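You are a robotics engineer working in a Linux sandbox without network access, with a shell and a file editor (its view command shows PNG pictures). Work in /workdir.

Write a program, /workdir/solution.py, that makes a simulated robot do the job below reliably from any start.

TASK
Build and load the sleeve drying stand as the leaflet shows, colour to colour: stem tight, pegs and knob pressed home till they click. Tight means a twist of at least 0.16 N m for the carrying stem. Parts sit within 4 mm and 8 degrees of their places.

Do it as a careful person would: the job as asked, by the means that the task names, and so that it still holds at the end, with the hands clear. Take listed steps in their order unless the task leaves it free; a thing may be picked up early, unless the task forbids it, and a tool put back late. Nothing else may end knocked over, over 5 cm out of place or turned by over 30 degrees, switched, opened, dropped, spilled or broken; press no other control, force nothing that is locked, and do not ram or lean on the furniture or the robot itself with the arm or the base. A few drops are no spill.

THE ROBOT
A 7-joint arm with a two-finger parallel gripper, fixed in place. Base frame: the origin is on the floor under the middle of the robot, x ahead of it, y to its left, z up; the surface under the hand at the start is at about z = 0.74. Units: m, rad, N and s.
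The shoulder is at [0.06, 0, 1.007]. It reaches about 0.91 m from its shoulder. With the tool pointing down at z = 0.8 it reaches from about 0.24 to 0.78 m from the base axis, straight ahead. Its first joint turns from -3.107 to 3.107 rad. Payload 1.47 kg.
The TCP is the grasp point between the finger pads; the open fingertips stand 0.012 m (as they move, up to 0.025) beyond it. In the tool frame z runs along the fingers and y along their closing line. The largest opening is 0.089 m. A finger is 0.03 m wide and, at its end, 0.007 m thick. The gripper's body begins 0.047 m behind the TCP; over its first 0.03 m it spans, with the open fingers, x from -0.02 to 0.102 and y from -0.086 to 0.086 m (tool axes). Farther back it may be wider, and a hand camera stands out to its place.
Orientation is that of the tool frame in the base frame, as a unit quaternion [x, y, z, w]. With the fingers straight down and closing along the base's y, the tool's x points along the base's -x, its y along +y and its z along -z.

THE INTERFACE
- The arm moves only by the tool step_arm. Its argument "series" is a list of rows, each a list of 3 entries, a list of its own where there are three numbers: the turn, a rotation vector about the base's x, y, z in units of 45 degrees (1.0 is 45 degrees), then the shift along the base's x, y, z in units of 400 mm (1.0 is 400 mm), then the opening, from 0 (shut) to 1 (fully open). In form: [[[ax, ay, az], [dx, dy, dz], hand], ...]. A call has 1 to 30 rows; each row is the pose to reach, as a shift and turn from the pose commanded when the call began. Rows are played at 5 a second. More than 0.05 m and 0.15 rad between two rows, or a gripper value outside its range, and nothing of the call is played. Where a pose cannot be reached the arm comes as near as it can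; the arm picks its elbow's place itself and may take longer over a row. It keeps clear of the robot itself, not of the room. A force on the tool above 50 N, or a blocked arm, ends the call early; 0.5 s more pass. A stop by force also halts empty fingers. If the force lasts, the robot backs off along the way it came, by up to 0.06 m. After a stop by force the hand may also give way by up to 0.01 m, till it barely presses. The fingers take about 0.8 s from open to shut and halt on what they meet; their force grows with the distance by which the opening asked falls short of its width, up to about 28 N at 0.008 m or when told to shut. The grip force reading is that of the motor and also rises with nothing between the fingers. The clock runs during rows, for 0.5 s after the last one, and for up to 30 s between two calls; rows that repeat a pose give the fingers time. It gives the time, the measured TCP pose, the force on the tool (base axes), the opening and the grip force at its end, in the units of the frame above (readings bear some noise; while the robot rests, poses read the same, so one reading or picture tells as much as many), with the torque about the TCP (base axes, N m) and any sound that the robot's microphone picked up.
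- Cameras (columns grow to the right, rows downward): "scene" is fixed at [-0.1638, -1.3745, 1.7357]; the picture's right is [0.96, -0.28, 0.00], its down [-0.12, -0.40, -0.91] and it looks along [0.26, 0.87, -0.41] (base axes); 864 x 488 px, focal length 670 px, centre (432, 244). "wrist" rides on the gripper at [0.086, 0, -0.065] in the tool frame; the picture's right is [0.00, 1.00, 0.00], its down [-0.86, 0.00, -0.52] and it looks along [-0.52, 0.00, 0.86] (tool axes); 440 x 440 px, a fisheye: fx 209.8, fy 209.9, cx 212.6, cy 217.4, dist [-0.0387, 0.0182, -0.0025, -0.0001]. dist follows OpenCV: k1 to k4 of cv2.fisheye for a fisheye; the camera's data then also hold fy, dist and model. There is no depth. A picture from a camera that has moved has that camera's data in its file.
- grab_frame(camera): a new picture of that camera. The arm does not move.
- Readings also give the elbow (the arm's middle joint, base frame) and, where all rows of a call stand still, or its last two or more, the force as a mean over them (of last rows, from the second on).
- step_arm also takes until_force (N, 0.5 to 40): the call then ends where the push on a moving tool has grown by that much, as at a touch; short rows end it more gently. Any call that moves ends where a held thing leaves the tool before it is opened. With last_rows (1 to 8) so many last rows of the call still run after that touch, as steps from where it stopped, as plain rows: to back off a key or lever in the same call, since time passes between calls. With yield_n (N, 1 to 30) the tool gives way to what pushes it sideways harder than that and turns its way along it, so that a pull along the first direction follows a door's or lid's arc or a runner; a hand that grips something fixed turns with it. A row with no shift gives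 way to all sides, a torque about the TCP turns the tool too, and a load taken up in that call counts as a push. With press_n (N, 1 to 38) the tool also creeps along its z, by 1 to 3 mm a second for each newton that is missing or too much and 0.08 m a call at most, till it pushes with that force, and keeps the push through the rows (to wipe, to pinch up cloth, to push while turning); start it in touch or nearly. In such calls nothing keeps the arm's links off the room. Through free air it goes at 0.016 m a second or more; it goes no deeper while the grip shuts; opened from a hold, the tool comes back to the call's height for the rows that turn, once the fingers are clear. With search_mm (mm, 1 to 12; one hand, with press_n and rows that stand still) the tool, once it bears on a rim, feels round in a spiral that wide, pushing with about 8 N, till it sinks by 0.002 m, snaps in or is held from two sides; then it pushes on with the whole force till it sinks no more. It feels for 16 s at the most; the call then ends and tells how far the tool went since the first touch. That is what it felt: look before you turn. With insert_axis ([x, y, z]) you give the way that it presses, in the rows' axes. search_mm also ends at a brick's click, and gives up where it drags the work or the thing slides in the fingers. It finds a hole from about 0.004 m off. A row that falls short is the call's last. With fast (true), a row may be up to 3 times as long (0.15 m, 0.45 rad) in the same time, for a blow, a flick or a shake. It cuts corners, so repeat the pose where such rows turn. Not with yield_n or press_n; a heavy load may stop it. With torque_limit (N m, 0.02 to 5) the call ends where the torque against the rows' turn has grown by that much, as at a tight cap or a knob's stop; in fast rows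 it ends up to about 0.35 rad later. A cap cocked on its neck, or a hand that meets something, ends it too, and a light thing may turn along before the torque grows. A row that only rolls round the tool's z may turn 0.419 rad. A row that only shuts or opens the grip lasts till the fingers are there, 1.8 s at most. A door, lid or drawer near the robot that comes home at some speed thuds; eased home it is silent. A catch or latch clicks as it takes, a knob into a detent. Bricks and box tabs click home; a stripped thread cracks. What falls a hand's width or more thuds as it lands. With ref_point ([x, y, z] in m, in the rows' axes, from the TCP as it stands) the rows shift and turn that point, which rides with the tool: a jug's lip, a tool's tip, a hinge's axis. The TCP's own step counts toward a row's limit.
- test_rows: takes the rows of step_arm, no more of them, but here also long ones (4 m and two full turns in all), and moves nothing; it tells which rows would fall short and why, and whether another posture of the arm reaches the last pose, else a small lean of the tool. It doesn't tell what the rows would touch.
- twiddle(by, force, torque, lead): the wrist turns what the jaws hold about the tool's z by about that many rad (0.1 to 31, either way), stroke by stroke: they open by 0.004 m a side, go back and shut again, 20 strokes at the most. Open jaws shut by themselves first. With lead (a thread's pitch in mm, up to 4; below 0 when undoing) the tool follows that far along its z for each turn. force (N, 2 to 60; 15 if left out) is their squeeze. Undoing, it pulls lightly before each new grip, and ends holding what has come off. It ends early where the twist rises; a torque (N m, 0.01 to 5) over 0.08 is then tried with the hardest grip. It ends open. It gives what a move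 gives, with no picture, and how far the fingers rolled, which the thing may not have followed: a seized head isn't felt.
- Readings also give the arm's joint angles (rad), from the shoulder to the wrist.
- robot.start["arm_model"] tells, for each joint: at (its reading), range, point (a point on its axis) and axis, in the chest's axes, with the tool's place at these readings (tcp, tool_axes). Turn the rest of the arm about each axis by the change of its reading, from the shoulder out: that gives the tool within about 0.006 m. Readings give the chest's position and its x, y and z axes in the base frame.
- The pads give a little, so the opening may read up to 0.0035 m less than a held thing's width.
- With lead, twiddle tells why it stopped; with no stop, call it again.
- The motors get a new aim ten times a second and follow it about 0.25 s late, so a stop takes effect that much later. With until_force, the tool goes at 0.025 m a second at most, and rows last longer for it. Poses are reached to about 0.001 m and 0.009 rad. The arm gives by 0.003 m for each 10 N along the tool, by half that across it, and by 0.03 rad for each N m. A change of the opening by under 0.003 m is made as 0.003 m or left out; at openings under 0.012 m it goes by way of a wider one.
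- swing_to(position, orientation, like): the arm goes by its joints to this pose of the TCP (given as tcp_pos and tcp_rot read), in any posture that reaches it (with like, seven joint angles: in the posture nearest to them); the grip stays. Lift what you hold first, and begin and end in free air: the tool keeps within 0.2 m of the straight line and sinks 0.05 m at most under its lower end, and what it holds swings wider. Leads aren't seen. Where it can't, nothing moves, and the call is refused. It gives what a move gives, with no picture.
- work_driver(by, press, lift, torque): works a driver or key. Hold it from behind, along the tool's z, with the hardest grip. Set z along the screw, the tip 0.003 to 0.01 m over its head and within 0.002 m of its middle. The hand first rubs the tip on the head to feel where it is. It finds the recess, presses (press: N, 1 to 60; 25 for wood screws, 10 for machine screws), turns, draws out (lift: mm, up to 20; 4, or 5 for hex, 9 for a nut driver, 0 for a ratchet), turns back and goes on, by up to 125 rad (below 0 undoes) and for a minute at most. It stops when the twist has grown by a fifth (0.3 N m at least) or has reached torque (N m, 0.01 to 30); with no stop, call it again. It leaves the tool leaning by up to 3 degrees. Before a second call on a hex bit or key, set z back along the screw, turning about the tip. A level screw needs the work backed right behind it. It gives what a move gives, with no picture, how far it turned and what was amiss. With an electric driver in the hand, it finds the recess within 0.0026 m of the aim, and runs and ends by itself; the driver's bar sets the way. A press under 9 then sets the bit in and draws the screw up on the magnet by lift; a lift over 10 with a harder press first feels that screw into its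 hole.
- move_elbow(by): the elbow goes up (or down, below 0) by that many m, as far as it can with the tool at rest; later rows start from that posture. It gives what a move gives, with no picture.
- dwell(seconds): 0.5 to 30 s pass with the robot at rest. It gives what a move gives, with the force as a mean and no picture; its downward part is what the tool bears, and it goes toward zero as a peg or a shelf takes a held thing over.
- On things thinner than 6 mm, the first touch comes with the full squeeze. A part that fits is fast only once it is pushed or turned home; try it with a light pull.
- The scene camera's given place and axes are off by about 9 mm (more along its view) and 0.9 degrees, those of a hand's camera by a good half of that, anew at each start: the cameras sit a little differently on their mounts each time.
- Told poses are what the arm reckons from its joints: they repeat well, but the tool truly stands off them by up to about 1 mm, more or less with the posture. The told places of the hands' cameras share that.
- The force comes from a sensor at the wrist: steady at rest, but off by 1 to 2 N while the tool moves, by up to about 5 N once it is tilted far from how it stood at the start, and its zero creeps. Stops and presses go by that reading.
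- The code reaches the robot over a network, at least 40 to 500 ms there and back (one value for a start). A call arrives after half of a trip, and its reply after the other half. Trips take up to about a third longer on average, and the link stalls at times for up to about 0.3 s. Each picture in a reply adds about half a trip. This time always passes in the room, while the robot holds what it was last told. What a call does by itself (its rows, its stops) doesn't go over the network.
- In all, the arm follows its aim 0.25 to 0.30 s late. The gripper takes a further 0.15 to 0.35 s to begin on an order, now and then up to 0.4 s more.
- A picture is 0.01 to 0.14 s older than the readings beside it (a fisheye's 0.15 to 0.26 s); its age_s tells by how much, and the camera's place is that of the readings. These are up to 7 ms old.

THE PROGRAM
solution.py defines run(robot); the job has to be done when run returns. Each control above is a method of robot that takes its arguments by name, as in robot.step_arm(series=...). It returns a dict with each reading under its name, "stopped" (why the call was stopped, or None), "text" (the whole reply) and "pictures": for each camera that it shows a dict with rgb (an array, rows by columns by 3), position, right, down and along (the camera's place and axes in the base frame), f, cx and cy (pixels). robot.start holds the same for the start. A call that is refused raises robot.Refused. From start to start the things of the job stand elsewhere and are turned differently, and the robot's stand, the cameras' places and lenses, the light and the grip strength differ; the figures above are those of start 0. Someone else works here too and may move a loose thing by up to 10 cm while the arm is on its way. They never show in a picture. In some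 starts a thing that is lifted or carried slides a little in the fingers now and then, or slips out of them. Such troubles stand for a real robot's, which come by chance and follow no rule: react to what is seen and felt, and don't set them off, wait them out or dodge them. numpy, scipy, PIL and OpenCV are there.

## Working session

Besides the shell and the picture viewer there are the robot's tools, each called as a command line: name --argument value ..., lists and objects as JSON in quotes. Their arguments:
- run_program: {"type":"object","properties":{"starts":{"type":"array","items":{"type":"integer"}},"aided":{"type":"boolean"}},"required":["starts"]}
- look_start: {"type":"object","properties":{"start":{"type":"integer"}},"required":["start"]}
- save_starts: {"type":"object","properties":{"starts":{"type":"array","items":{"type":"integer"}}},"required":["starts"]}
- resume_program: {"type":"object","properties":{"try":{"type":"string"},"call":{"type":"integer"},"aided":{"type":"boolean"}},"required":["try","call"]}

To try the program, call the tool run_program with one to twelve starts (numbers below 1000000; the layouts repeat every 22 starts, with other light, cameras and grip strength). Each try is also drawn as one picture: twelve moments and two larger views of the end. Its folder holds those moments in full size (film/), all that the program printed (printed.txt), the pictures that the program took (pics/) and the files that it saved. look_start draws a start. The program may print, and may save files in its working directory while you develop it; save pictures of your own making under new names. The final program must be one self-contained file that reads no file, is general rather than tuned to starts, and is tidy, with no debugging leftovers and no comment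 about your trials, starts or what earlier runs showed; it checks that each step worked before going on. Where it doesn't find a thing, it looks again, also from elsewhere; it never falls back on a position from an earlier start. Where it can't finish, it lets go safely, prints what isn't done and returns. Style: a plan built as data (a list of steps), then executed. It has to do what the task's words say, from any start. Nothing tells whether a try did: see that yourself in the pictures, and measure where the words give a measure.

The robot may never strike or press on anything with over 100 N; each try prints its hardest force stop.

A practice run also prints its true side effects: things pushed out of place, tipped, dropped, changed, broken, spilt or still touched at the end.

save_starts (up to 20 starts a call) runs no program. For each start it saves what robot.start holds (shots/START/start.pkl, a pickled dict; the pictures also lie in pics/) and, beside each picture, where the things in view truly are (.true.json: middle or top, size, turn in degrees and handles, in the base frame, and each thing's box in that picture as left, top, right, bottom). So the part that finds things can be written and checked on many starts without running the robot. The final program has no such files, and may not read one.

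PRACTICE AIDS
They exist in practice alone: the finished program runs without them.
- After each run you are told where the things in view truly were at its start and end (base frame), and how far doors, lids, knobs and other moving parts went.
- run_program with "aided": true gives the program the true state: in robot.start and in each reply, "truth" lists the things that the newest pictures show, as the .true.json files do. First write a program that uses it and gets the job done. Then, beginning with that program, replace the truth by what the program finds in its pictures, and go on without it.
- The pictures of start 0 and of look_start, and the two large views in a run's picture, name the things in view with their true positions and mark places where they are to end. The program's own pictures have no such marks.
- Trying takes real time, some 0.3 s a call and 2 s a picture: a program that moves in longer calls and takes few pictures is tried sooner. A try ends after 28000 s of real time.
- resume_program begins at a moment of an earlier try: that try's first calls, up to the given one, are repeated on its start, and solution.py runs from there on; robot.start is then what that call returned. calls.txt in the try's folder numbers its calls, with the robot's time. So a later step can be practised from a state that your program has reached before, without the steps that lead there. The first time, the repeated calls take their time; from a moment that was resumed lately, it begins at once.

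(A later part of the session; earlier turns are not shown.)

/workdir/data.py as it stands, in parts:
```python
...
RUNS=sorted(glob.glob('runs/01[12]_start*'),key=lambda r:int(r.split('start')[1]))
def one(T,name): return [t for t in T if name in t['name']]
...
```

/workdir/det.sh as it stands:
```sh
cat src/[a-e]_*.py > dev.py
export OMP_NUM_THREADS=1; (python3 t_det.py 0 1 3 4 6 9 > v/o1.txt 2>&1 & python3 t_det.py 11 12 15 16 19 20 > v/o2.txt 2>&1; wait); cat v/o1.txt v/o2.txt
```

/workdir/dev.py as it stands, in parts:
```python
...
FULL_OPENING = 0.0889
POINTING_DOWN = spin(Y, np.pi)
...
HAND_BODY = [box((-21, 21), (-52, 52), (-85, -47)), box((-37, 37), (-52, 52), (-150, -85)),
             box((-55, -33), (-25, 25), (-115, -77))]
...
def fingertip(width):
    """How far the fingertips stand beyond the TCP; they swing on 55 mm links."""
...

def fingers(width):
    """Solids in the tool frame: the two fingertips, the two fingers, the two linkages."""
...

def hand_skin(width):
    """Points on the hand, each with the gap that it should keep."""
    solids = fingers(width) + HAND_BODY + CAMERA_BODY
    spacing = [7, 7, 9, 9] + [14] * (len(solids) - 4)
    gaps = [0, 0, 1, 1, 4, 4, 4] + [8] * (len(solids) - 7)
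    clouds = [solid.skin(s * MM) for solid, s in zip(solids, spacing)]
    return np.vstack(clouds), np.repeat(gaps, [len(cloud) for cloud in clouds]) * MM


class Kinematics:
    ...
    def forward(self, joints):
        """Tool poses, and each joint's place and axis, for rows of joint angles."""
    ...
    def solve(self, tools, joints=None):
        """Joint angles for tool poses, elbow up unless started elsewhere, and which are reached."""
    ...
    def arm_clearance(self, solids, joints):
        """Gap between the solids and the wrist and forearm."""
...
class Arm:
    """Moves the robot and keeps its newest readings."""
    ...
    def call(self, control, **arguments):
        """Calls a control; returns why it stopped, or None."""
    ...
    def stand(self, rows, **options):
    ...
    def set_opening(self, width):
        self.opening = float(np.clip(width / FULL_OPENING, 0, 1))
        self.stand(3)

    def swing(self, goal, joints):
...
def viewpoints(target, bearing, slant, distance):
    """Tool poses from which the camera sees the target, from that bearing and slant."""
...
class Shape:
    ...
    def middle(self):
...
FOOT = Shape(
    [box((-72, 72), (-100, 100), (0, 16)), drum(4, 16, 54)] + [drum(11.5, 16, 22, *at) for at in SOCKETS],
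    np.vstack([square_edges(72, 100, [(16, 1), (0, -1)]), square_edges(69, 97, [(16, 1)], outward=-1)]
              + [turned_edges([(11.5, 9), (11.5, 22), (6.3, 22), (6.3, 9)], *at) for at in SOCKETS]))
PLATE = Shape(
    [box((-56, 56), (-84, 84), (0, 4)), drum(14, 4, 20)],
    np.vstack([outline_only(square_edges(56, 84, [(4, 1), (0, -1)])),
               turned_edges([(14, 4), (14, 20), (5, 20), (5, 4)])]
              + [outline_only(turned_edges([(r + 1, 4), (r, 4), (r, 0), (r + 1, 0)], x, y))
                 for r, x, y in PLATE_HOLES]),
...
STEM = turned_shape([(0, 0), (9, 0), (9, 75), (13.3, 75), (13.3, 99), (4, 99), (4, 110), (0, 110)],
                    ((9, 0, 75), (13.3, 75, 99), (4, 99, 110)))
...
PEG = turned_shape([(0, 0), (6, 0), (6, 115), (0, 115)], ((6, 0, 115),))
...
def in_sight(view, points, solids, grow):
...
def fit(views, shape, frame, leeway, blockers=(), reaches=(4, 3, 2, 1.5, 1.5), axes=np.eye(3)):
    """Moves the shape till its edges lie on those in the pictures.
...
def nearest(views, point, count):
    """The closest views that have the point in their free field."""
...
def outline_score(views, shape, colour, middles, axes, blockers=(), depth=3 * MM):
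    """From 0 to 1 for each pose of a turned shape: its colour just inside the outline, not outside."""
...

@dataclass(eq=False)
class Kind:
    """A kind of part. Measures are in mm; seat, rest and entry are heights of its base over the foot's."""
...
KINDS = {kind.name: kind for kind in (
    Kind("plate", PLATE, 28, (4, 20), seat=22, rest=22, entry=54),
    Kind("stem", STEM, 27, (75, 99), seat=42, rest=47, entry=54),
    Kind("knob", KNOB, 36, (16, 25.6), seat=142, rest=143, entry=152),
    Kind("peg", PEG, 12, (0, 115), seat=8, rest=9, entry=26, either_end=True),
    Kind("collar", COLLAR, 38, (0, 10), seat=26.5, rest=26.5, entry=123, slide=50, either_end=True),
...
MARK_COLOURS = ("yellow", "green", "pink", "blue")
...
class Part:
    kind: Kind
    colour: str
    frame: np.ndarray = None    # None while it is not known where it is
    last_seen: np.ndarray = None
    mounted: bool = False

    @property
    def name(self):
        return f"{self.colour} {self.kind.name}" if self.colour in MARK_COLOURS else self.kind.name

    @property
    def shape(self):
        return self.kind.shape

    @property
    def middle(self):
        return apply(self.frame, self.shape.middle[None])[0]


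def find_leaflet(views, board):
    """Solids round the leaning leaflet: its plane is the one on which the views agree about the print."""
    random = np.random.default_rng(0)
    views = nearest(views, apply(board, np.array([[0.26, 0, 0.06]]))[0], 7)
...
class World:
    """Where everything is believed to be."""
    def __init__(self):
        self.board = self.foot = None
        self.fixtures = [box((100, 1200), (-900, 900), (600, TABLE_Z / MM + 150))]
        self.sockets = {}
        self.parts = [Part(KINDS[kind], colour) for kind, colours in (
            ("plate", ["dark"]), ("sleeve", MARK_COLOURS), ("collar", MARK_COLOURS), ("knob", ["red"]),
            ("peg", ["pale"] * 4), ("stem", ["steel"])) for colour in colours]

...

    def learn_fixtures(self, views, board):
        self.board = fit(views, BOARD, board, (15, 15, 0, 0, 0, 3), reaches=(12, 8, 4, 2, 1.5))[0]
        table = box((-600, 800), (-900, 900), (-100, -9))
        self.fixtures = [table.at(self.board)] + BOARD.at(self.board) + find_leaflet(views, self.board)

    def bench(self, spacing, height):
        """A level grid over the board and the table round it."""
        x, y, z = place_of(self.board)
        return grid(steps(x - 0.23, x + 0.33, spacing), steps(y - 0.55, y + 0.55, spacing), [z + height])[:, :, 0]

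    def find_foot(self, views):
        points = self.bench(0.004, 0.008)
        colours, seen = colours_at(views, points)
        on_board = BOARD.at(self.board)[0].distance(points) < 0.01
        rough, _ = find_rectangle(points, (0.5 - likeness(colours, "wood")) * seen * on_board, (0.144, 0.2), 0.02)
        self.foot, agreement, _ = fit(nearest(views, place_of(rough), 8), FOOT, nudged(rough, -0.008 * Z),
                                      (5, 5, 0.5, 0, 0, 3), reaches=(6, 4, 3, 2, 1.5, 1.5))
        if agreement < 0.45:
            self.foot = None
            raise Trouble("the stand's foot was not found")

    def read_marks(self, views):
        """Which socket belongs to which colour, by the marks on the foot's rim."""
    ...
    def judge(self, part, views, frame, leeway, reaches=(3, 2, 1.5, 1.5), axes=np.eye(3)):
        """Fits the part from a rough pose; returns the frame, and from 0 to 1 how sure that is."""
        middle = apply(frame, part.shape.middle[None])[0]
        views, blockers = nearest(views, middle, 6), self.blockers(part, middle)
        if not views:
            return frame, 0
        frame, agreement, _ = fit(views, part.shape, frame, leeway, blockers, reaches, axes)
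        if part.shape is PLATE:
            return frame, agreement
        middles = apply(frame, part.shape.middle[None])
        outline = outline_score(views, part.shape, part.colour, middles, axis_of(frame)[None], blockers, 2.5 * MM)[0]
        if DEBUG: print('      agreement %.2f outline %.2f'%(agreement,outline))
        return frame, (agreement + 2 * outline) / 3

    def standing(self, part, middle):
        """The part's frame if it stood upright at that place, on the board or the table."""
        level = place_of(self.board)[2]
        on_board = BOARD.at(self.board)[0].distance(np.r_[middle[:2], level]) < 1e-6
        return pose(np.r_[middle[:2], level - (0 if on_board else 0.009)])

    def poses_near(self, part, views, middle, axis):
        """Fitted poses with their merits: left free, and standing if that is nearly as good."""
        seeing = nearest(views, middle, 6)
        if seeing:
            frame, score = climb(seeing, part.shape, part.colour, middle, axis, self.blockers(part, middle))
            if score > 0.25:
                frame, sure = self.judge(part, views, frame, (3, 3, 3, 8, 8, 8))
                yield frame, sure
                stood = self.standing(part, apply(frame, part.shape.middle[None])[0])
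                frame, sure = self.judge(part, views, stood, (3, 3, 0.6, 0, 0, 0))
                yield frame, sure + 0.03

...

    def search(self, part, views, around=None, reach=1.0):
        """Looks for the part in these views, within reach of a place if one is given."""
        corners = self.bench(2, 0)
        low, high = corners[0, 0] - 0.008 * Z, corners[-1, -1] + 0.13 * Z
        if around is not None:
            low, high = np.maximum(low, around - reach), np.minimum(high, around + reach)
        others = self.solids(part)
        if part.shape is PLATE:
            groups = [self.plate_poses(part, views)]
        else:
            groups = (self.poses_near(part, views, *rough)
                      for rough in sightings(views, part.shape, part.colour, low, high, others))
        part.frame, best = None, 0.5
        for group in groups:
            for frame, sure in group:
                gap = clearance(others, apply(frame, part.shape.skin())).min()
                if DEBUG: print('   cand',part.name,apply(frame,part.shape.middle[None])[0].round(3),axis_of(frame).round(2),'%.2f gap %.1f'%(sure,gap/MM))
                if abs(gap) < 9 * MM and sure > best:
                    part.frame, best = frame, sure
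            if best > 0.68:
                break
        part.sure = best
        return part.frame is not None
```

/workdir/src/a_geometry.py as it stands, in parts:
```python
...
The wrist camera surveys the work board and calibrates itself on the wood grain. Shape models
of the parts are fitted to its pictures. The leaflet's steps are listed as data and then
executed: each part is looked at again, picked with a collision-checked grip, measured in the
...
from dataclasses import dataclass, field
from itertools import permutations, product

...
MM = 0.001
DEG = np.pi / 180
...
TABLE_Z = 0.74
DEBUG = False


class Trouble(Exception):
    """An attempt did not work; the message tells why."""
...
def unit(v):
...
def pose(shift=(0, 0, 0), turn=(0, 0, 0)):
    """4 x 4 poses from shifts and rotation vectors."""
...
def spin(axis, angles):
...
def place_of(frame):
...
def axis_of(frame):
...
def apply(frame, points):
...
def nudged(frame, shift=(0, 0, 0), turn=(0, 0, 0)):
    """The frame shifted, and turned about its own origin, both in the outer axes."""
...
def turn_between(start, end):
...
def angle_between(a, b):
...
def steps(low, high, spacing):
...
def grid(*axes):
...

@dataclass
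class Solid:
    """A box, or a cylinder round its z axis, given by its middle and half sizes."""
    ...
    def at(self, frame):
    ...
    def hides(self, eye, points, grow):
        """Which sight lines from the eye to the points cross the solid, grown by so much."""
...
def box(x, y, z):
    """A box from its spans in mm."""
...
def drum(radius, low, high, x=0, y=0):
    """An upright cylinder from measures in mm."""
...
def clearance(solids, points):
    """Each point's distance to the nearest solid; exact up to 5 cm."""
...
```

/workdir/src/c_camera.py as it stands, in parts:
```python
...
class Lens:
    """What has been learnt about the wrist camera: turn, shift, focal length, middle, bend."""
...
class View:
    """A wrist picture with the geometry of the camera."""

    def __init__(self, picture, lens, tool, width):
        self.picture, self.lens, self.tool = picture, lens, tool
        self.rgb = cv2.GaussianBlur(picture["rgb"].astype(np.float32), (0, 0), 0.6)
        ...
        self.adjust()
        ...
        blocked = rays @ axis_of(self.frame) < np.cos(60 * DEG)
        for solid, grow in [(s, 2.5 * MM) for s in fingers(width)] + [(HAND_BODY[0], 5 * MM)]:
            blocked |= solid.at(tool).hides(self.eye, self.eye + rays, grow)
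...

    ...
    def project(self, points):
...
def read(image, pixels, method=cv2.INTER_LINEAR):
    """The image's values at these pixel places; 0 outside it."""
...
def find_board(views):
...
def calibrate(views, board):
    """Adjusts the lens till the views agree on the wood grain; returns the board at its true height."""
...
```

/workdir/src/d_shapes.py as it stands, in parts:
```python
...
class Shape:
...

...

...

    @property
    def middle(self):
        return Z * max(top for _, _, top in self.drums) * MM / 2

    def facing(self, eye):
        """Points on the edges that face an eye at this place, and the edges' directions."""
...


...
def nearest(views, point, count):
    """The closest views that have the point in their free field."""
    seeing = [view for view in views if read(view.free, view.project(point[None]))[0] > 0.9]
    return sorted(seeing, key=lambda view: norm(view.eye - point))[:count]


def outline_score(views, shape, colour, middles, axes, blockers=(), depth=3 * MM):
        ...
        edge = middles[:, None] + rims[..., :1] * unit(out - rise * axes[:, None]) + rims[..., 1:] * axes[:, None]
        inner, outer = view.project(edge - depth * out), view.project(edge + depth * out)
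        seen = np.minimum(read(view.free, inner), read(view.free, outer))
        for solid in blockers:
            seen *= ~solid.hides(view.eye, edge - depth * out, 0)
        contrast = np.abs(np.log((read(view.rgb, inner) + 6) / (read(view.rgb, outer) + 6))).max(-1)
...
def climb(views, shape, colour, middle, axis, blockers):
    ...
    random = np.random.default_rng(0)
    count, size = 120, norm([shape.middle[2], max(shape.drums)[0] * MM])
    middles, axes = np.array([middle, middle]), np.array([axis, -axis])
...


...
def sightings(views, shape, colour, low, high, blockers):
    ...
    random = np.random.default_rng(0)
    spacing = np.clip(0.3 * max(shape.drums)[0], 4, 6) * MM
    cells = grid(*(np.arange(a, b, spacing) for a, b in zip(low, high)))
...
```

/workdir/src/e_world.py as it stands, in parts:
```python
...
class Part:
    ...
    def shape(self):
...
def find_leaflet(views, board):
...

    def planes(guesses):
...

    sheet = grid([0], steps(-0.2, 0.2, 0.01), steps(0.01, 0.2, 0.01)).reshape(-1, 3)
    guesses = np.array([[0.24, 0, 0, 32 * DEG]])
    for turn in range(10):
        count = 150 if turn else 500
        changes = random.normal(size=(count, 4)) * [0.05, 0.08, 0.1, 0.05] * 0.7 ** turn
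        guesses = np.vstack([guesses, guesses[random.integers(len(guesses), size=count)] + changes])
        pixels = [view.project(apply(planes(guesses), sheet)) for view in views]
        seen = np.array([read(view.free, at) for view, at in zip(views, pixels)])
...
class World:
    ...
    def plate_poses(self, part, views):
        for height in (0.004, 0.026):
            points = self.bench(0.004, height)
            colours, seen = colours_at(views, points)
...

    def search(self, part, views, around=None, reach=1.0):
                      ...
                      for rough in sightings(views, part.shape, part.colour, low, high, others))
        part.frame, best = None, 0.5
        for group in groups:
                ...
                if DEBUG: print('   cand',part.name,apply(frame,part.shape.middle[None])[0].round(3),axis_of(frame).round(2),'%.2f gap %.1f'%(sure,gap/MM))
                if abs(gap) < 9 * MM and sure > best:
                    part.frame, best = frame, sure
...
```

View /workdir/v/a.png

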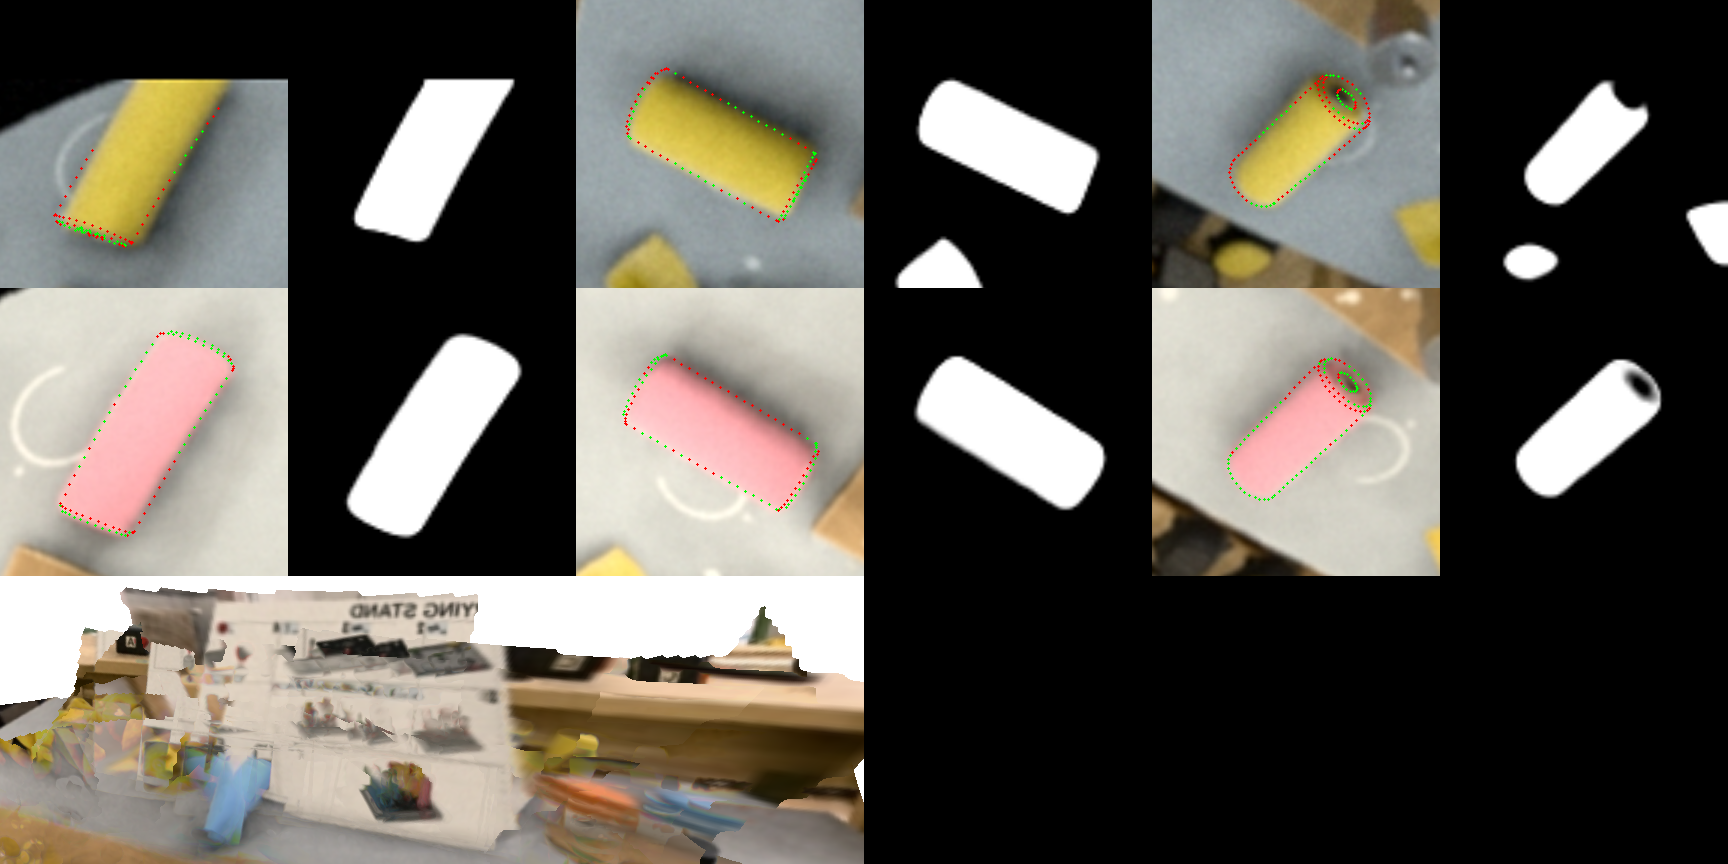

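```bash
cd /workdir; python3 - <<'E'
s=open('/workdir/src/d_shapes.py').read()
s=s.replace('''    seeing = [view for view in views if read(view.free, view.project(point[None]))[0] > 0.9]
    return sorted(seeing, key=lambda view: norm(view.eye - point))[:count]''','''    seeing = [view for view in views
              if read(view.free, view.project(point[None]))[0] > 0.9 and norm(view.eye - point) < 0.6]
    return sorted(seeing, key=lambda view: norm(view.eye - point))[:count]''')
s=s.replace('''        inner, outer = view.project(edge - depth * out), view.project(edge + depth * out)
''','''        step = max(depth, 2.2 * norm(middles[0] - view.eye) / view.focal[0])
        inside = edge - min(step, 0.7 * rings[:, 0].max()) * out
        inner, outer = view.project(inside), view.project(edge + step * out)
''').replace("solid.hides(view.eye, edge - depth * out, 0)","solid.hides(view.eye, inside, 0)")
s=s.replace("    def facing(self, eye):",'''    @property
    def radius(self):
        return max(self.drums)[0] * MM

    def facing(self, eye):''').replace("max(shape.drums)[0] * MM])","shape.radius])").replace("np.clip(0.3 * max(shape.drums)[0], 4, 6) * MM","np.clip(0.3 * shape.radius, 4 * MM, 6 * MM)").replace("0.7 * rings[:, 0].max()","0.7 * shape.radius")
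open('/workdir/src/d_shapes.py','w').write(s)
s=open('/workdir/src/e_world.py').read()
s=s.replace("count = 150 if turn else 500","count = 150 if turn else 800")
s=s.replace("        pixels = [view.project(apply(planes(guesses), sheet))","        guesses = guesses.clip([0.15, -0.13, -0.3, 22 * DEG], [0.38, 0.13, 0.3, 40 * DEG])\n        pixels = [view.project(apply(planes(guesses), sheet))")
s=s.replace("abs(gap) < 9 * MM","abs(gap) < 0.45 * part.shape.radius + 1 * MM").replace("part.frame, best = None, 0.5","part.frame, best = None, 0.45")
s=s.replace("0.004, height)","0.004, height)").replace("[[0.24, 0, 0, 32 * DEG]]","[[0.24, 0, 0, 30 * DEG]]")
open('/workdir/src/e_world.py','w').write(s)
E
sh det.sh
```

```text
start0 foot [ 0.2 -0.1  0.4] leaf y -17      pp81 ys79 gs91 ps89 bs83 yc98 gc97 pc94 bc85 kk78 pp76 pp70 pp74 pp76 ss84 17s
start1 foot [0.2 0.5 0. ] leaf y -74      pp76 ys82 gs84 ps93 bs84 yc88 gc87 pc92 bc93 kk70 pp73 pp77 pp74 pp79 ss80 18s
start3 foot [ 0.1 -0.2 -0.2] leaf y -73      pp80 ys92 gs75 ![ 1.4 -0.3 -2.1] 54/51 ps93 bs85 yc96 gc90 pc93 bc93 kk75 pp75 pp80 pp75 pp76 ss78 18s
start4 foot [ 0.3 -0.2  0.1] leaf y -12      pp71 ys79 gs81 ps72 ![-0.3  1.5  3.1] 85/90 bs73 yc88 gc80 ![-1.1  0.  -1.9] 29/26 pc84 bc89 kk77 pp71 pp72 pp68 pp70 ss75 17s
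start6 foot [-0.1  0.5  0.6] leaf y -71      pp84 ys83 gs87 ps88 bs87 yc98 gc94 pc93 bc96 kk73 pp76 pp79 pp80 pp75 ss76 18s
start9 foot [-0.2  0.1  0.5] leaf y -5      pp78 ys79 gs87 ps82 bs77 yc93 gc89 pc90 bc81 kk77 pp73 pp74 pp75 pp77 ss78 19s
start11 foot [-0.3 -0.1  0.2] leaf y -57      pp71 ys67 ![-1.  -1.7  1.3] 84/90 gs79 ps86 bs83 yc89 gc82 pc90 bc87 kk74 pp76 pp73 pp77 pp68 ss75 18s
start12 foot [-0.5 -0.3  0.5] leaf y -26      pp81 ys77 gs89 ps84 bs88 yc90 gc90 ![ 0.5 -0.6 -1.6] 22/18 pc96 bc95 kk78 pp74 pp79 pp72 pp79 ss82 17s
start15 foot [-0.  -0.1  0.3] leaf y -34      pp75 ys83 gs88 ps88 bs77 yc97 gc99 pc88 bc92 kk75 pp79 pp71 pp78 pp81 ss81 18s
start16 foot [-0.2  0.6  0.8] leaf y -78      pp79 ys73 gs79 ps91 bs77 yc95 gc83 pc91 bc96 kk71 pp68 pp72 pp74 pp75 ss80 17s
start19 foot [ 0.3 -0.1  0.4] leaf y -49      pp80 ys66 gs85 ps80 bs81 yc93 gc93 pc95 bc95 kk73 pp78 pp74 pp77 pp79 ss75 18s
start20 foot [-0.2  0.4  0.1] leaf y -42      pp79 ys78 gs91 ps88 bs77 yc97 gc94 ![-0.1  0.  -0.8] 22/19 pc96 bc87 kk69 pp75 pp73 pp78 pp80 ss84 18s
```

```bash
cd /workdir; cat > src/f_plan.py <<'E'
# ------------------------------------------------------------------------------- planning

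STAND_OFF = 0.055       # from a grip back to where the camera checks it
HOVER = 0.025           # between a held part and its entry while the camera checks both
BEARINGS = spin(Z, np.arange(24) * 15 * DEG)


def lean_of(tools):
    return angle_between(axis_of(tools), -Z)


def lean_cost(tools):
    return (lean_of(tools) / (30 * DEG)) ** 1.5


def grips(kind):
    """Tool poses in the part's frame, by lean, height and depth, and the length that the pads hold."""
    low, high = kind.zone
    heights = steps(low + 14, high - 14, 18) if high - low > 30 else [(low + high) / 2]
    depths = [14, 12, 10, 8, 6, 5, 4, 3.5, 3, 2.5, 2, 1, 0, -2, -4, -6, -8]
    lean, height, depth = np.moveaxis(grid(np.arange(-12, 12) * 15 * DEG, heights, depths), -1, 0)
    back = depth * MM - fingertip(kind.width * MM)
    tools = pose(height[..., None] * Z * MM) @ spin(Y, lean) @ POINTING_DOWN @ pose(back[..., None] * Z)
    line = apply(inv(tools), np.outer(np.arange(low + 0.25, high, 0.5), Z) * MM)
    behind_tip = fingertip(kind.width * MM) - line[..., 2]
    on_pad = (np.abs(line[..., 0]) < 14.5 * MM) & (behind_tip > 0.5 * MM) & (behind_tip < 36 * MM)
    return tools.reshape(-1, len(depths), 4, 4), on_pad.sum(-1).reshape(-1, len(depths)) * 0.5


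def equivalents(kind, frame):
    """The poses in which a part sits as well as in this one."""
    frames = frame @ (BEARINGS[::12] if kind.shape is PLATE else BEARINGS)
    if kind.either_end:
        return np.vstack([frames, frames @ pose(2 * kind.shape.middle, np.pi * X)])
    return frames


@dataclass
class Goal:
    """Where a part is to be let go: its frames there, from how high it comes down, how far it may slide."""
    frames: np.ndarray
    approach: float
    slide: float = 0


class Planner:
    """Chooses grips and ways that the arm can reach and that keep clear of the world."""

    def __init__(self, arm, world):
        self.arm, self.world, self.kinematics = arm, world, arm.kinematics

    def gaps(self, tools, width, solids, load=()):
        points, keep = hand_skin(round(width, 3))
        points = np.vstack([points, np.reshape(load, (-1, 3))])
        return (clearance(solids, apply(tools, points)) - np.pad(keep, (0, len(points) - len(keep)))).min(-1)

    def rate(self, tools, width, solids, ways):
        """The cost of working at each tool pose, with the straight ways to and from it; inf if ruled out."""
        costs = np.full(len(tools), np.inf)
        joints, able = self.kinematics.solve(tools)
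        for way in ways:
            further, reached = self.kinematics.solve(pose(way) @ tools, joints)
            able &= reached & (np.abs(further - joints).max(1) < 0.7)
        ground, things = solids[:2], solids[2:]
        points, keep = hand_skin(round(width, 3))
        able &= self.gaps(tools, width, ground) > 0.7 * MM
        able &= clearance(self.world.clutter, apply(tools, points[keep > 5 * MM])).min(1) > 0
        able &= self.kinematics.arm_clearance(solids, joints) > 0
        if able.any():
            passed = [pose(share * way) @ tools for way in ways for share in (0.3, 0.65, 1)]
            gap = np.min([self.gaps(poses[able], width, things) for poses in [tools] + passed], 0)
            joints = joints[able]
            strain = (np.maximum(np.abs(joints[:, 6]) - 2.2, 0) + 2 * np.maximum(0.9 - joints[:, 3], 0)
                      + 0.05 * np.abs(joints - self.arm.joints).max(1))
            costs[able] = np.where(gap > 1.5 * MM, 4 * np.maximum(1 - gap / 0.014, 0) ** 2 + strain, np.inf)
        return costs

    def placing(self, part, grip, goal):
        """The best (cost, part frame, height over it to let go at) for a part held in this grip."""
        frames = goal.frames[lean_of(goal.frames @ grip) < 95 * DEG]
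        best, solids = (np.inf, None, 0), self.world.solids(part)
        for gap in steps(0, goal.slide, 0.012):
            if len(frames) and gap / 0.04 < best[0]:
                tools = pose(gap * Z) @ frames @ grip
                costs = self.rate(tools, (part.kind.width + 8) * MM, solids, [(goal.approach - gap) * Z])
                costs += lean_cost(tools) + gap / 0.04
                if costs.min() < best[0]:
                    best = (costs.min(), frames[costs.argmin()], gap)
        return best

    def picking(self, part, goal, margin):
        """The best (cost, grip) from which the part can be brought to the goal, fingers open by the margin."""
        kind, solids = part.kind, self.world.solids(part)
        width = kind.width * MM + 2 * margin
        options, held = grips(kind)
        options = BEARINGS[:, None, None] @ options
        tips = np.vstack([tip.skin(0.016) for w in (kind.width * MM, width) for tip in fingers(w)[:2]])
        held = np.minimum(held, 26) * (self.gaps(options[0], width, kind.shape.solids) > 0.5 * MM)
        bearing, row = np.nonzero(lean_of(part.frame @ options[:, :, 0]) < 68 * DEG)
        options, held = options[bearing, row], held[row]
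        held = held * (clearance(solids[:2], apply(part.frame @ options, tips)).min(-1) > 1.2 * MM)
        options, held = options[np.arange(len(held)), held.argmax(1)], held.max(1)
        options, held = options[held >= 4], held[held >= 4]
        wanted = min(kind.zone[1] - kind.zone[0], 26)
        place_lean = np.min([lean_cost(frame @ options) for frame in goal.frames[::len(goal.frames) // 2]], 0)
        own = lean_cost(part.frame @ options) + 3 * (1 - held / wanted) ** 2
        order = np.argsort(own + place_lean)
        best, placed = (np.inf, None), {}
        for chunk in np.array_split(order, len(order) // 48 + 1):
            if not len(chunk) or (own + place_lean)[chunk[0]] > best[0]:
                break
            tools = part.frame @ options[chunk]
            costs = own[chunk] + self.rate(tools, width, solids, [-STAND_OFF * axis_of(tools), 0.04 * Z])
            for k in np.argsort(costs):
                if costs[k] + place_lean[chunk[k]] < best[0]:
                    grip = options[chunk[k]]
                    key = chunk[k] if kind.shape is PLATE else tuple(grip[2].round(4))
                    if key not in placed:
                        placed[key] = self.placing(part, grip, goal)[0]
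                    best = min(best, (costs[k] + placed[key], grip), key=lambda pair: pair[0])
        return best

    def from_above(self, point, width, *without):
        """The best upright tool pose with the fingertips at this point."""
        tools = pose(point + fingertip(width) * Z) @ BEARINGS @ POINTING_DOWN
        costs = self.rate(tools, width + 0.008, self.world.solids(*without), [0.04 * Z])
        if np.isinf(costs.min()):
            raise Trouble("the hand cannot get there from above")
        return tools[costs.argmin()]

    def viewpoint(self, target, bearing, slant, distance, load):
        """A reachable pose in free air, near the one asked for, from which to see the target."""
        turn, back, pull = grid(np.array([0, 25, -25]) * DEG, [0, 0.04, 0.08, 0.14], steps(0, 0.24, 0.03)).reshape(-1, 3).T
        tools = viewpoints(target, bearing + turn, slant + 0 * turn, distance + back)
        tools = pose(pull[:, None] * self.inward(tools)) @ tools
        able = self.kinematics.solve(tools)[1] & (self.gaps(tools, self.arm.width, self.world.airspace(), load) > 0.025)
        costs = np.where(able, 0.2 * np.abs(turn) + back + pull, np.inf)
        return tools[costs.argmin()] if able.any() else None

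    def inward(self, tools):
        return unit((self.kinematics.shoulder - place_of(tools)) * [1, 1, 0])

    def way_up(self, tool, joints, load, extra):
        """Poses that lead from this one straight up into free air, and the joint angles there."""
        tools = pose(np.outer(np.arange(0, 0.4, 0.01), Z)) @ tool
        free = self.gaps(tools, self.arm.width, self.world.airspace(), load) > 0.02
        tools = tools[:free.argmax() + extra + 1]
        solved, reached = self.kinematics.solve(tools, np.tile(joints, (len(tools), 1)))
        if reached[-1]:
            return [tools[-1]], solved[-1]
        drawn_in = pose(np.outer(steps(0.02, 0.2, 0.02), self.inward(tool))) @ tools[-1]
        solved, able = self.kinematics.solve(drawn_in, np.tile(joints, (len(drawn_in), 1)))
        if not able.any():
            raise Trouble("the arm cannot rise far enough there")
        return [tools[max(reached.argmin() - 1, 0)], drawn_in[able.argmax()]], solved[able.argmax()]

    def route(self, goal, load):
        """Straight moves up, the joint angles of a swing through free air, and straight moves down."""
        joints, reached = self.kinematics.solve(goal[None])
        if not reached[0]:
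            raise Trouble("the place is out of reach")
        solids = self.world.airspace()
        for extra in (0, 2, 5, 9, 14):
            up, first = self.way_up(self.arm.tool, self.arm.joints, load, extra)
            down, last = self.way_up(goal, joints[0], load, extra)
            between = np.linspace(first, last, 30)
            if (self.gaps(self.kinematics.forward(between)[0], self.arm.width, solids, load).min() > 0.012
                    and self.kinematics.arm_clearance(solids, between).min() > 0):
                return up, last, down[::-1] + [goal]
        raise Trouble("no free way was found")


E
cat > src/g_job.py <<'E'
# ------------------------------------------------------------------------------- the job

@dataclass
class Step:
    kind: str
    socket: str = None      # the colour of the foot's mark where the part goes; None for the middle
    fastening: str = None

    def __str__(self):
        return self.kind + (f" at the {self.socket} mark" if self.socket else "")


# The leaflet's stages in their order. Within a stage the order is free.
PLAN = [
    [Step("plate")],
    [Step("stem", fastening="screw")],
    [Step("knob", fastening="press")],
    [Step("peg", colour, "press") for colour in MARK_COLOURS],
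    [Step("collar", colour) for colour in MARK_COLOURS],
    [Step("sleeve", colour) for colour in MARK_COLOURS],
]

# Views of the whole bench: the place looked at, from the board's middle; bearing and slant in degrees.
SURVEY = [(0.06, 0.1, 150, 45), (0.06, 0.32, 130, 35), (-0.04, 0.32, 60, 20), (-0.04, 0.1, 70, 40),
          (0.06, -0.1, 30, 10), (-0.04, -0.3, 60, 35), (0.06, -0.36, 130, 20), (0.06, -0.32, 220, 35),
          (-0.04, -0.36, 300, 20), (0.12, -0.08, 220, 35), (-0.04, 0.0, 320, 15), (-0.04, 0.32, 280, 35),
          (0.06, 0.32, 175, 15)]
STEM_TORQUE = 0.24
ATTEMPTS = 6


class Job:
    def __init__(self, robot):
        self.arm, self.world, self.lens = Arm(robot), World(), Lens()
        self.planner = Planner(self.arm, self.world)
        self.held = self.in_hand = None     # the part in the fingers, and its frame in the tool's
        self.parts_of = {}

    # ---- moving

    @property
    def load(self):
        return () if self.held is None else apply(self.in_hand, self.held.shape.skin(0.009))

    def check_hold(self):
        if self.held and self.arm.width < 0.6 * min(self.held.kind.width * MM, 0.02):
            part, self.held = self.held, None
            part.last_seen = apply(self.arm.tool @ self.in_hand, part.shape.middle[None])[0]
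            raise Trouble(f"the {part.name} left the fingers")

    def unhindered(self, stopped):
        if stopped:
            self.arm.stand(4)
        self.check_hold()
        if stopped:
            raise Trouble(f"a move was stopped: {stopped}")

    def move(self, goal, tolerance=2 * MM):
        for _ in range(3):
            if norm(place_of(goal) - place_of(self.arm.tool)) < tolerance > 0.1 * norm(turn_between(self.arm.tool, goal)):
                break
            self.unhindered(self.arm.move(goal))

    def feel(self, shift, force, stride=0.004):
        touched = self.arm.feel(shift, force, stride)
        self.check_hold()
        return touched

    def travel(self, goal):
        up, joints, down = self.planner.route(goal, self.load)
        for tool in up:
            self.move(tool, 6 * MM)
        self.unhindered(self.arm.swing(down[0], joints))
        for tool in down[1:]:
            self.move(tool, 3 * MM)

    # ---- looking

    def look(self, hide_load=True):
        picture = self.arm.picture()
        self.check_hold()
        load = self.held.shape.at(self.in_hand) if self.held and hide_load else []
        return View(picture, self.lens, self.arm.tool, self.arm.width, load)

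    def look_from(self, stations, distance):
        """Views from (target, bearing, slant) stations, as far as they can be reached."""
        views = []
        for target, bearing, slant in stations:
            tool = self.planner.viewpoint(target, bearing * DEG, slant * DEG, distance, self.load)
            if tool is not None:
                self.travel(tool)
                views.append(self.look())
        return views

    def survey(self, board):
        return self.look_from([(place_of(board) + [x, y, 0], bearing, slant) for x, y, bearing, slant in SURVEY], 0.32)

    def look_around(self, spot, distance=0.26, turn=0):
        spot = np.r_[spot[:2], min(spot[2], place_of(self.world.board)[2] + 0.05)]
        return self.look_from([(spot, bearing + turn, 30) for bearing in (130, 40, -60, -130)], distance)

    def learn_the_bench(self):
        arm, world = self.arm, self.world
        views = [View(arm.robot.start["pictures"]["wrist"], self.lens, arm.tool, arm.width)]
        board, score = find_board(views)
        if score < 0.42:
            views += self.look_from([(np.array([0.5, y, TABLE_Z]), 180 - 200 * y, 20) for y in (0.3, -0.2)], 0.42)
            board, score = find_board(views)
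        views = self.survey(board)
        board, score = find_board(views)
        if score < 0.4:
            raise Trouble("the work board was not found")
        world.learn_fixtures(views, calibrate(views, board))
        world.find_foot(views)
        world.read_marks(views)
        for part in world.parts:
            world.search(part, views)
        world.note_holders()
        note("bench", place_of(world.foot), [(p.name, round(p.sure, 2)) for p in world.parts if p.sure < 0.68])  # DEV

    def find(self, part):
        """Looks for a part where it was last seen, and then all over the bench."""
        world = self.world
        if not self.held:
            self.arm.set_opening(FULL_OPENING)
        for turn in (0, 45):
            if part.last_seen is not None:
                views = self.look_around(part.last_seen, 0.3, turn)
                world.notice_changes(views)
                if world.search(part, views, part.last_seen, 0.22) and self.study(part):
                    return
            views = self.survey(nudged(world.board, turn / 1000 * X))
            world.notice_changes(views)
            if world.search(part, views) and self.study(part):
                return
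        raise Trouble(f"the {part.name} was not found")

    def study(self, part):
        """Measures a part from close by; tells whether it is really there."""
        spot = part.last_seen = part.middle
        return self.world.search(part, self.look_around(spot, 0.2, 20), spot, 0.08, least=0.55)

    def account_for_parts(self, spot):
        """Finds again whatever has gone missing near this place."""
        for part in self.world.parts:
            if (part.frame is None and part is not self.held and part.last_seen is not None
                    and norm((part.last_seen - spot)[:2]) < 0.25):
                note("missing", part.name)  # DEV
                try:
                    self.find(part)
                except Trouble:
                    part.last_seen = None

    # ---- handling

    def seat(self, step, height=None):
        height = KINDS[step.kind].seat if height is None else height
        return self.world.foot @ pose(np.r_[self.world.sockets.get(step.socket, (0, 0)), height] * MM)

    def goal(self, step):
        kind = KINDS[step.kind]
        return Goal(equivalents(kind, self.seat(step, kind.rest)), (kind.entry - kind.rest) * MM + HOVER, kind.slide * MM)

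    def choose_grip(self, part, goal):
        for margin in (6 * MM, 3.5 * MM):
            cost, grip = self.planner.picking(part, goal, margin)
            if np.isfinite(cost):
                note("grip", part.name, "cost %.1f" % cost, "margin", margin, "leans", lean_of(part.frame @ grip) / DEG, lean_of(grip) / DEG)  # DEV
                return grip, margin
        return None, None

    def pick(self, part, grip, margin):
        arm, world = self.arm, self.world
        arm.set_opening(part.kind.width * MM + 2 * margin)
        self.travel(part.frame @ grip @ pose(-STAND_OFF * Z))
        view, before = self.look(), part.frame
        tilt = 0.3 if axis_of(before)[2] > 0.9999 else 1.5
        frame, sure = world.judge(part, [view], before, (2, 2, 0.3, tilt, tilt, 2), (5, 3, 2, 1.5, 1.5))
        note("pick", part.name, "sure %.2f" % sure, (place_of(frame) - place_of(before)) / MM)  # DEV
        if sure < 0.45 or norm(place_of(frame) - place_of(before)) > 5 * MM:
            part.lose()
            raise Trouble(f"the {part.name} is not where it was")
        part.frame = frame
        if any(norm(other.last_seen - part.middle) < 0.2 for other in world.notice_changes([view], part)):
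            raise Trouble(f"something near the {part.name} has moved")
        tool = frame @ grip
        self.move(tool @ pose(-STAND_OFF * Z), 1 * MM)
        if self.feel(place_of(tool) - place_of(arm.tool), 4) and norm(place_of(tool) - place_of(arm.tool)) > 2.5 * MM:
            world.note_obstacle(arm.tool, arm.width)
            self.move(tool @ pose(-STAND_OFF * Z))
            part.lose()
            raise Trouble(f"the fingers met something on the way to the {part.name}")
        self.move(tool, 0.7 * MM)
        arm.set_opening(0)
        note("  held %.1f" % (arm.width / MM), (place_of(arm.tool) - place_of(tool)) / MM, arm.reading["contact_force"])  # DEV
        if abs(arm.width / MM - part.kind.width) > 4:
            self.let_go()
            part.lose()
            raise Trouble(f"the fingers did not close on the {part.name} as expected")
        self.held, self.in_hand, part.frame = part, centred(part, inv(arm.tool) @ frame), None

    def let_go(self):
        """Opens the fingers a little and draws the hand up."""
        part, self.held = self.held, None
        if part:
            part.frame = self.arm.tool @ self.in_hand
        self.arm.set_opening(self.arm.width + 9 * MM)
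        self.move(nudged(self.arm.tool, STAND_OFF * Z), 5 * MM)

    def measure_hold(self, view):
        """Corrects the held part's pose in the fingers if the picture shows that it slid."""
        part, tool = self.held, view.tool
        expected = tool @ self.in_hand
        frame, sure = self.world.in_fingers(part, view, expected)
        ends = np.outer([0, 2], part.shape.middle)
        slid = norm(apply(frame, ends) - apply(expected, ends), axis=1).max()
        note("  in hand", "sure %.2f" % sure, (apply(inv(tool) @ frame, ends) - apply(self.in_hand, ends)).ravel() / MM, turn_between(self.in_hand, inv(tool) @ frame) / DEG)  # DEV
        if sure > 0.4 and (slid > 1.5 * MM or part.shape is PLATE):
            self.in_hand = centred(part, inv(tool) @ frame)
        return slid if sure > 0.4 else 0

    def aim(self, step):
        """Brings the held part over its seat; returns its frame at rest there, and how far it may slide."""
        part, world = self.held, self.world
        for _ in range(4):
            goal = self.goal(step)
            cost, frame, gap = self.planner.placing(part, inv(self.in_hand), goal)
            if np.isinf(cost):
                raise Trouble(f"the {part.name} cannot be put on in this grip")
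            self.travel(nudged(frame, goal.approach * Z) @ inv(self.in_hand))
            view = self.look(hide_load=False)
            slid = self.measure_hold(view)
            view = View(view.picture, self.lens, view.tool, self.arm.width, part.shape.at(self.in_hand))
            world.notice_changes([view])
            correction = world.seat_correction(view, self.seat(step), part.kind)
            if correction is None:
                world.find_foot(self.look_around(place_of(world.foot), 0.3))
            elif slid < 8 * MM:
                return correction @ frame, gap
        raise Trouble(f"the {part.name} could not be lined up with its seat")

    def put_on(self, step):
        """Lowers the held part onto its seat, feeling for the opening if it meets the rim."""
        kind, arm = self.held.kind, self.arm
        for search in (4, 6, 8):
            frame, gap = self.aim(step)
            tool, entry = frame @ inv(self.in_hand), (kind.entry - kind.rest) * MM

            def height():
                return (place_of(arm.tool) - place_of(tool))[2]

            self.move(nudged(tool, (entry + 8 * MM) * Z), 0.3 * MM)
            done = gap + (2.5 * MM if not kind.slide else 0.012)
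            touched = self.feel(-(height() - gap + (3 * MM if gap == 0 else 0)) * Z, 4)
            note("  put", kind.name, "touched", touched, "h %.1f" % (height() / MM), "entry %.0f gap %.0f" % (entry / MM, gap / MM), (place_of(arm.tool) - place_of(tool))[:2] / MM)  # DEV
            for _ in range(2):
                if height() > done and (not kind.slide or height() > entry - 0.015):
                    arm.stand(5, press_n=8, search_mm=search, insert_axis=[0, 0, -1])
                    self.check_hold()
                    note("  search", "h %.1f" % (height() / MM), (place_of(arm.tool) - place_of(tool))[:2] / MM, arm.reading["stopped"])  # DEV
                    if height() > entry - 2 * MM:
                        break
                    self.feel(-max(height() - gap, 0) * Z, 4)
            if height() <= done or (kind.slide and height() < entry - 0.015):
                return
            self.move(nudged(arm.tool, (entry + HOVER - height()) * Z))
        raise Trouble(f"the {kind.name} did not go onto its seat")

    def push_down(self, force):
        """Pushes straight down; the aim slants inward, since the arm gives outward under the load."""
        self.arm.clicked = False
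        start = self.arm.tool
        self.feel((0.37 * self.planner.inward(start) - Z) * (force / 1400 + 0.008), force, 0.002)
        note("  push", force, self.arm.clicked, (place_of(self.arm.tool) - place_of(start)) / MM)  # DEV
        return self.arm.clicked

    def press(self, step, part):
        """Presses a peg or the knob home: in the grip first, then harder with the shut fingertips."""
        if self.held:
            part.fast = lean_of(self.arm.tool) < 20 * DEG and self.push_down(24)
            self.let_go()
        for force in (36, 40):
            if part.fast:
                return
            top = apply(self.seat(step, part.kind.rest), 2 * part.shape.middle[None])[0]
            tool = self.planner.from_above(top, 0, part)
            self.approach(nudged(tool, 0.02 * Z))
            self.arm.set_opening(0)
            if not self.feel(place_of(tool) - place_of(self.arm.tool) - 4 * MM * Z, 3):
                raise Trouble(f"the {part.name} was not there to be pressed")
            part.fast = self.push_down(force)
            self.move(nudged(tool, 0.04 * Z))
        if not part.fast:
            raise Trouble(f"the {part.name} did not click")

    def approach(self, goal):
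        """Travels to the goal, unless it is close enough for a straight move."""
        tool = self.arm.tool
        if norm((place_of(goal) - place_of(tool))[:2]) < 0.006 and norm(turn_between(tool, goal)) < 20 * DEG:
            self.move(goal, 1 * MM)
        else:
            self.travel(goal)

    def screw(self, step, part):
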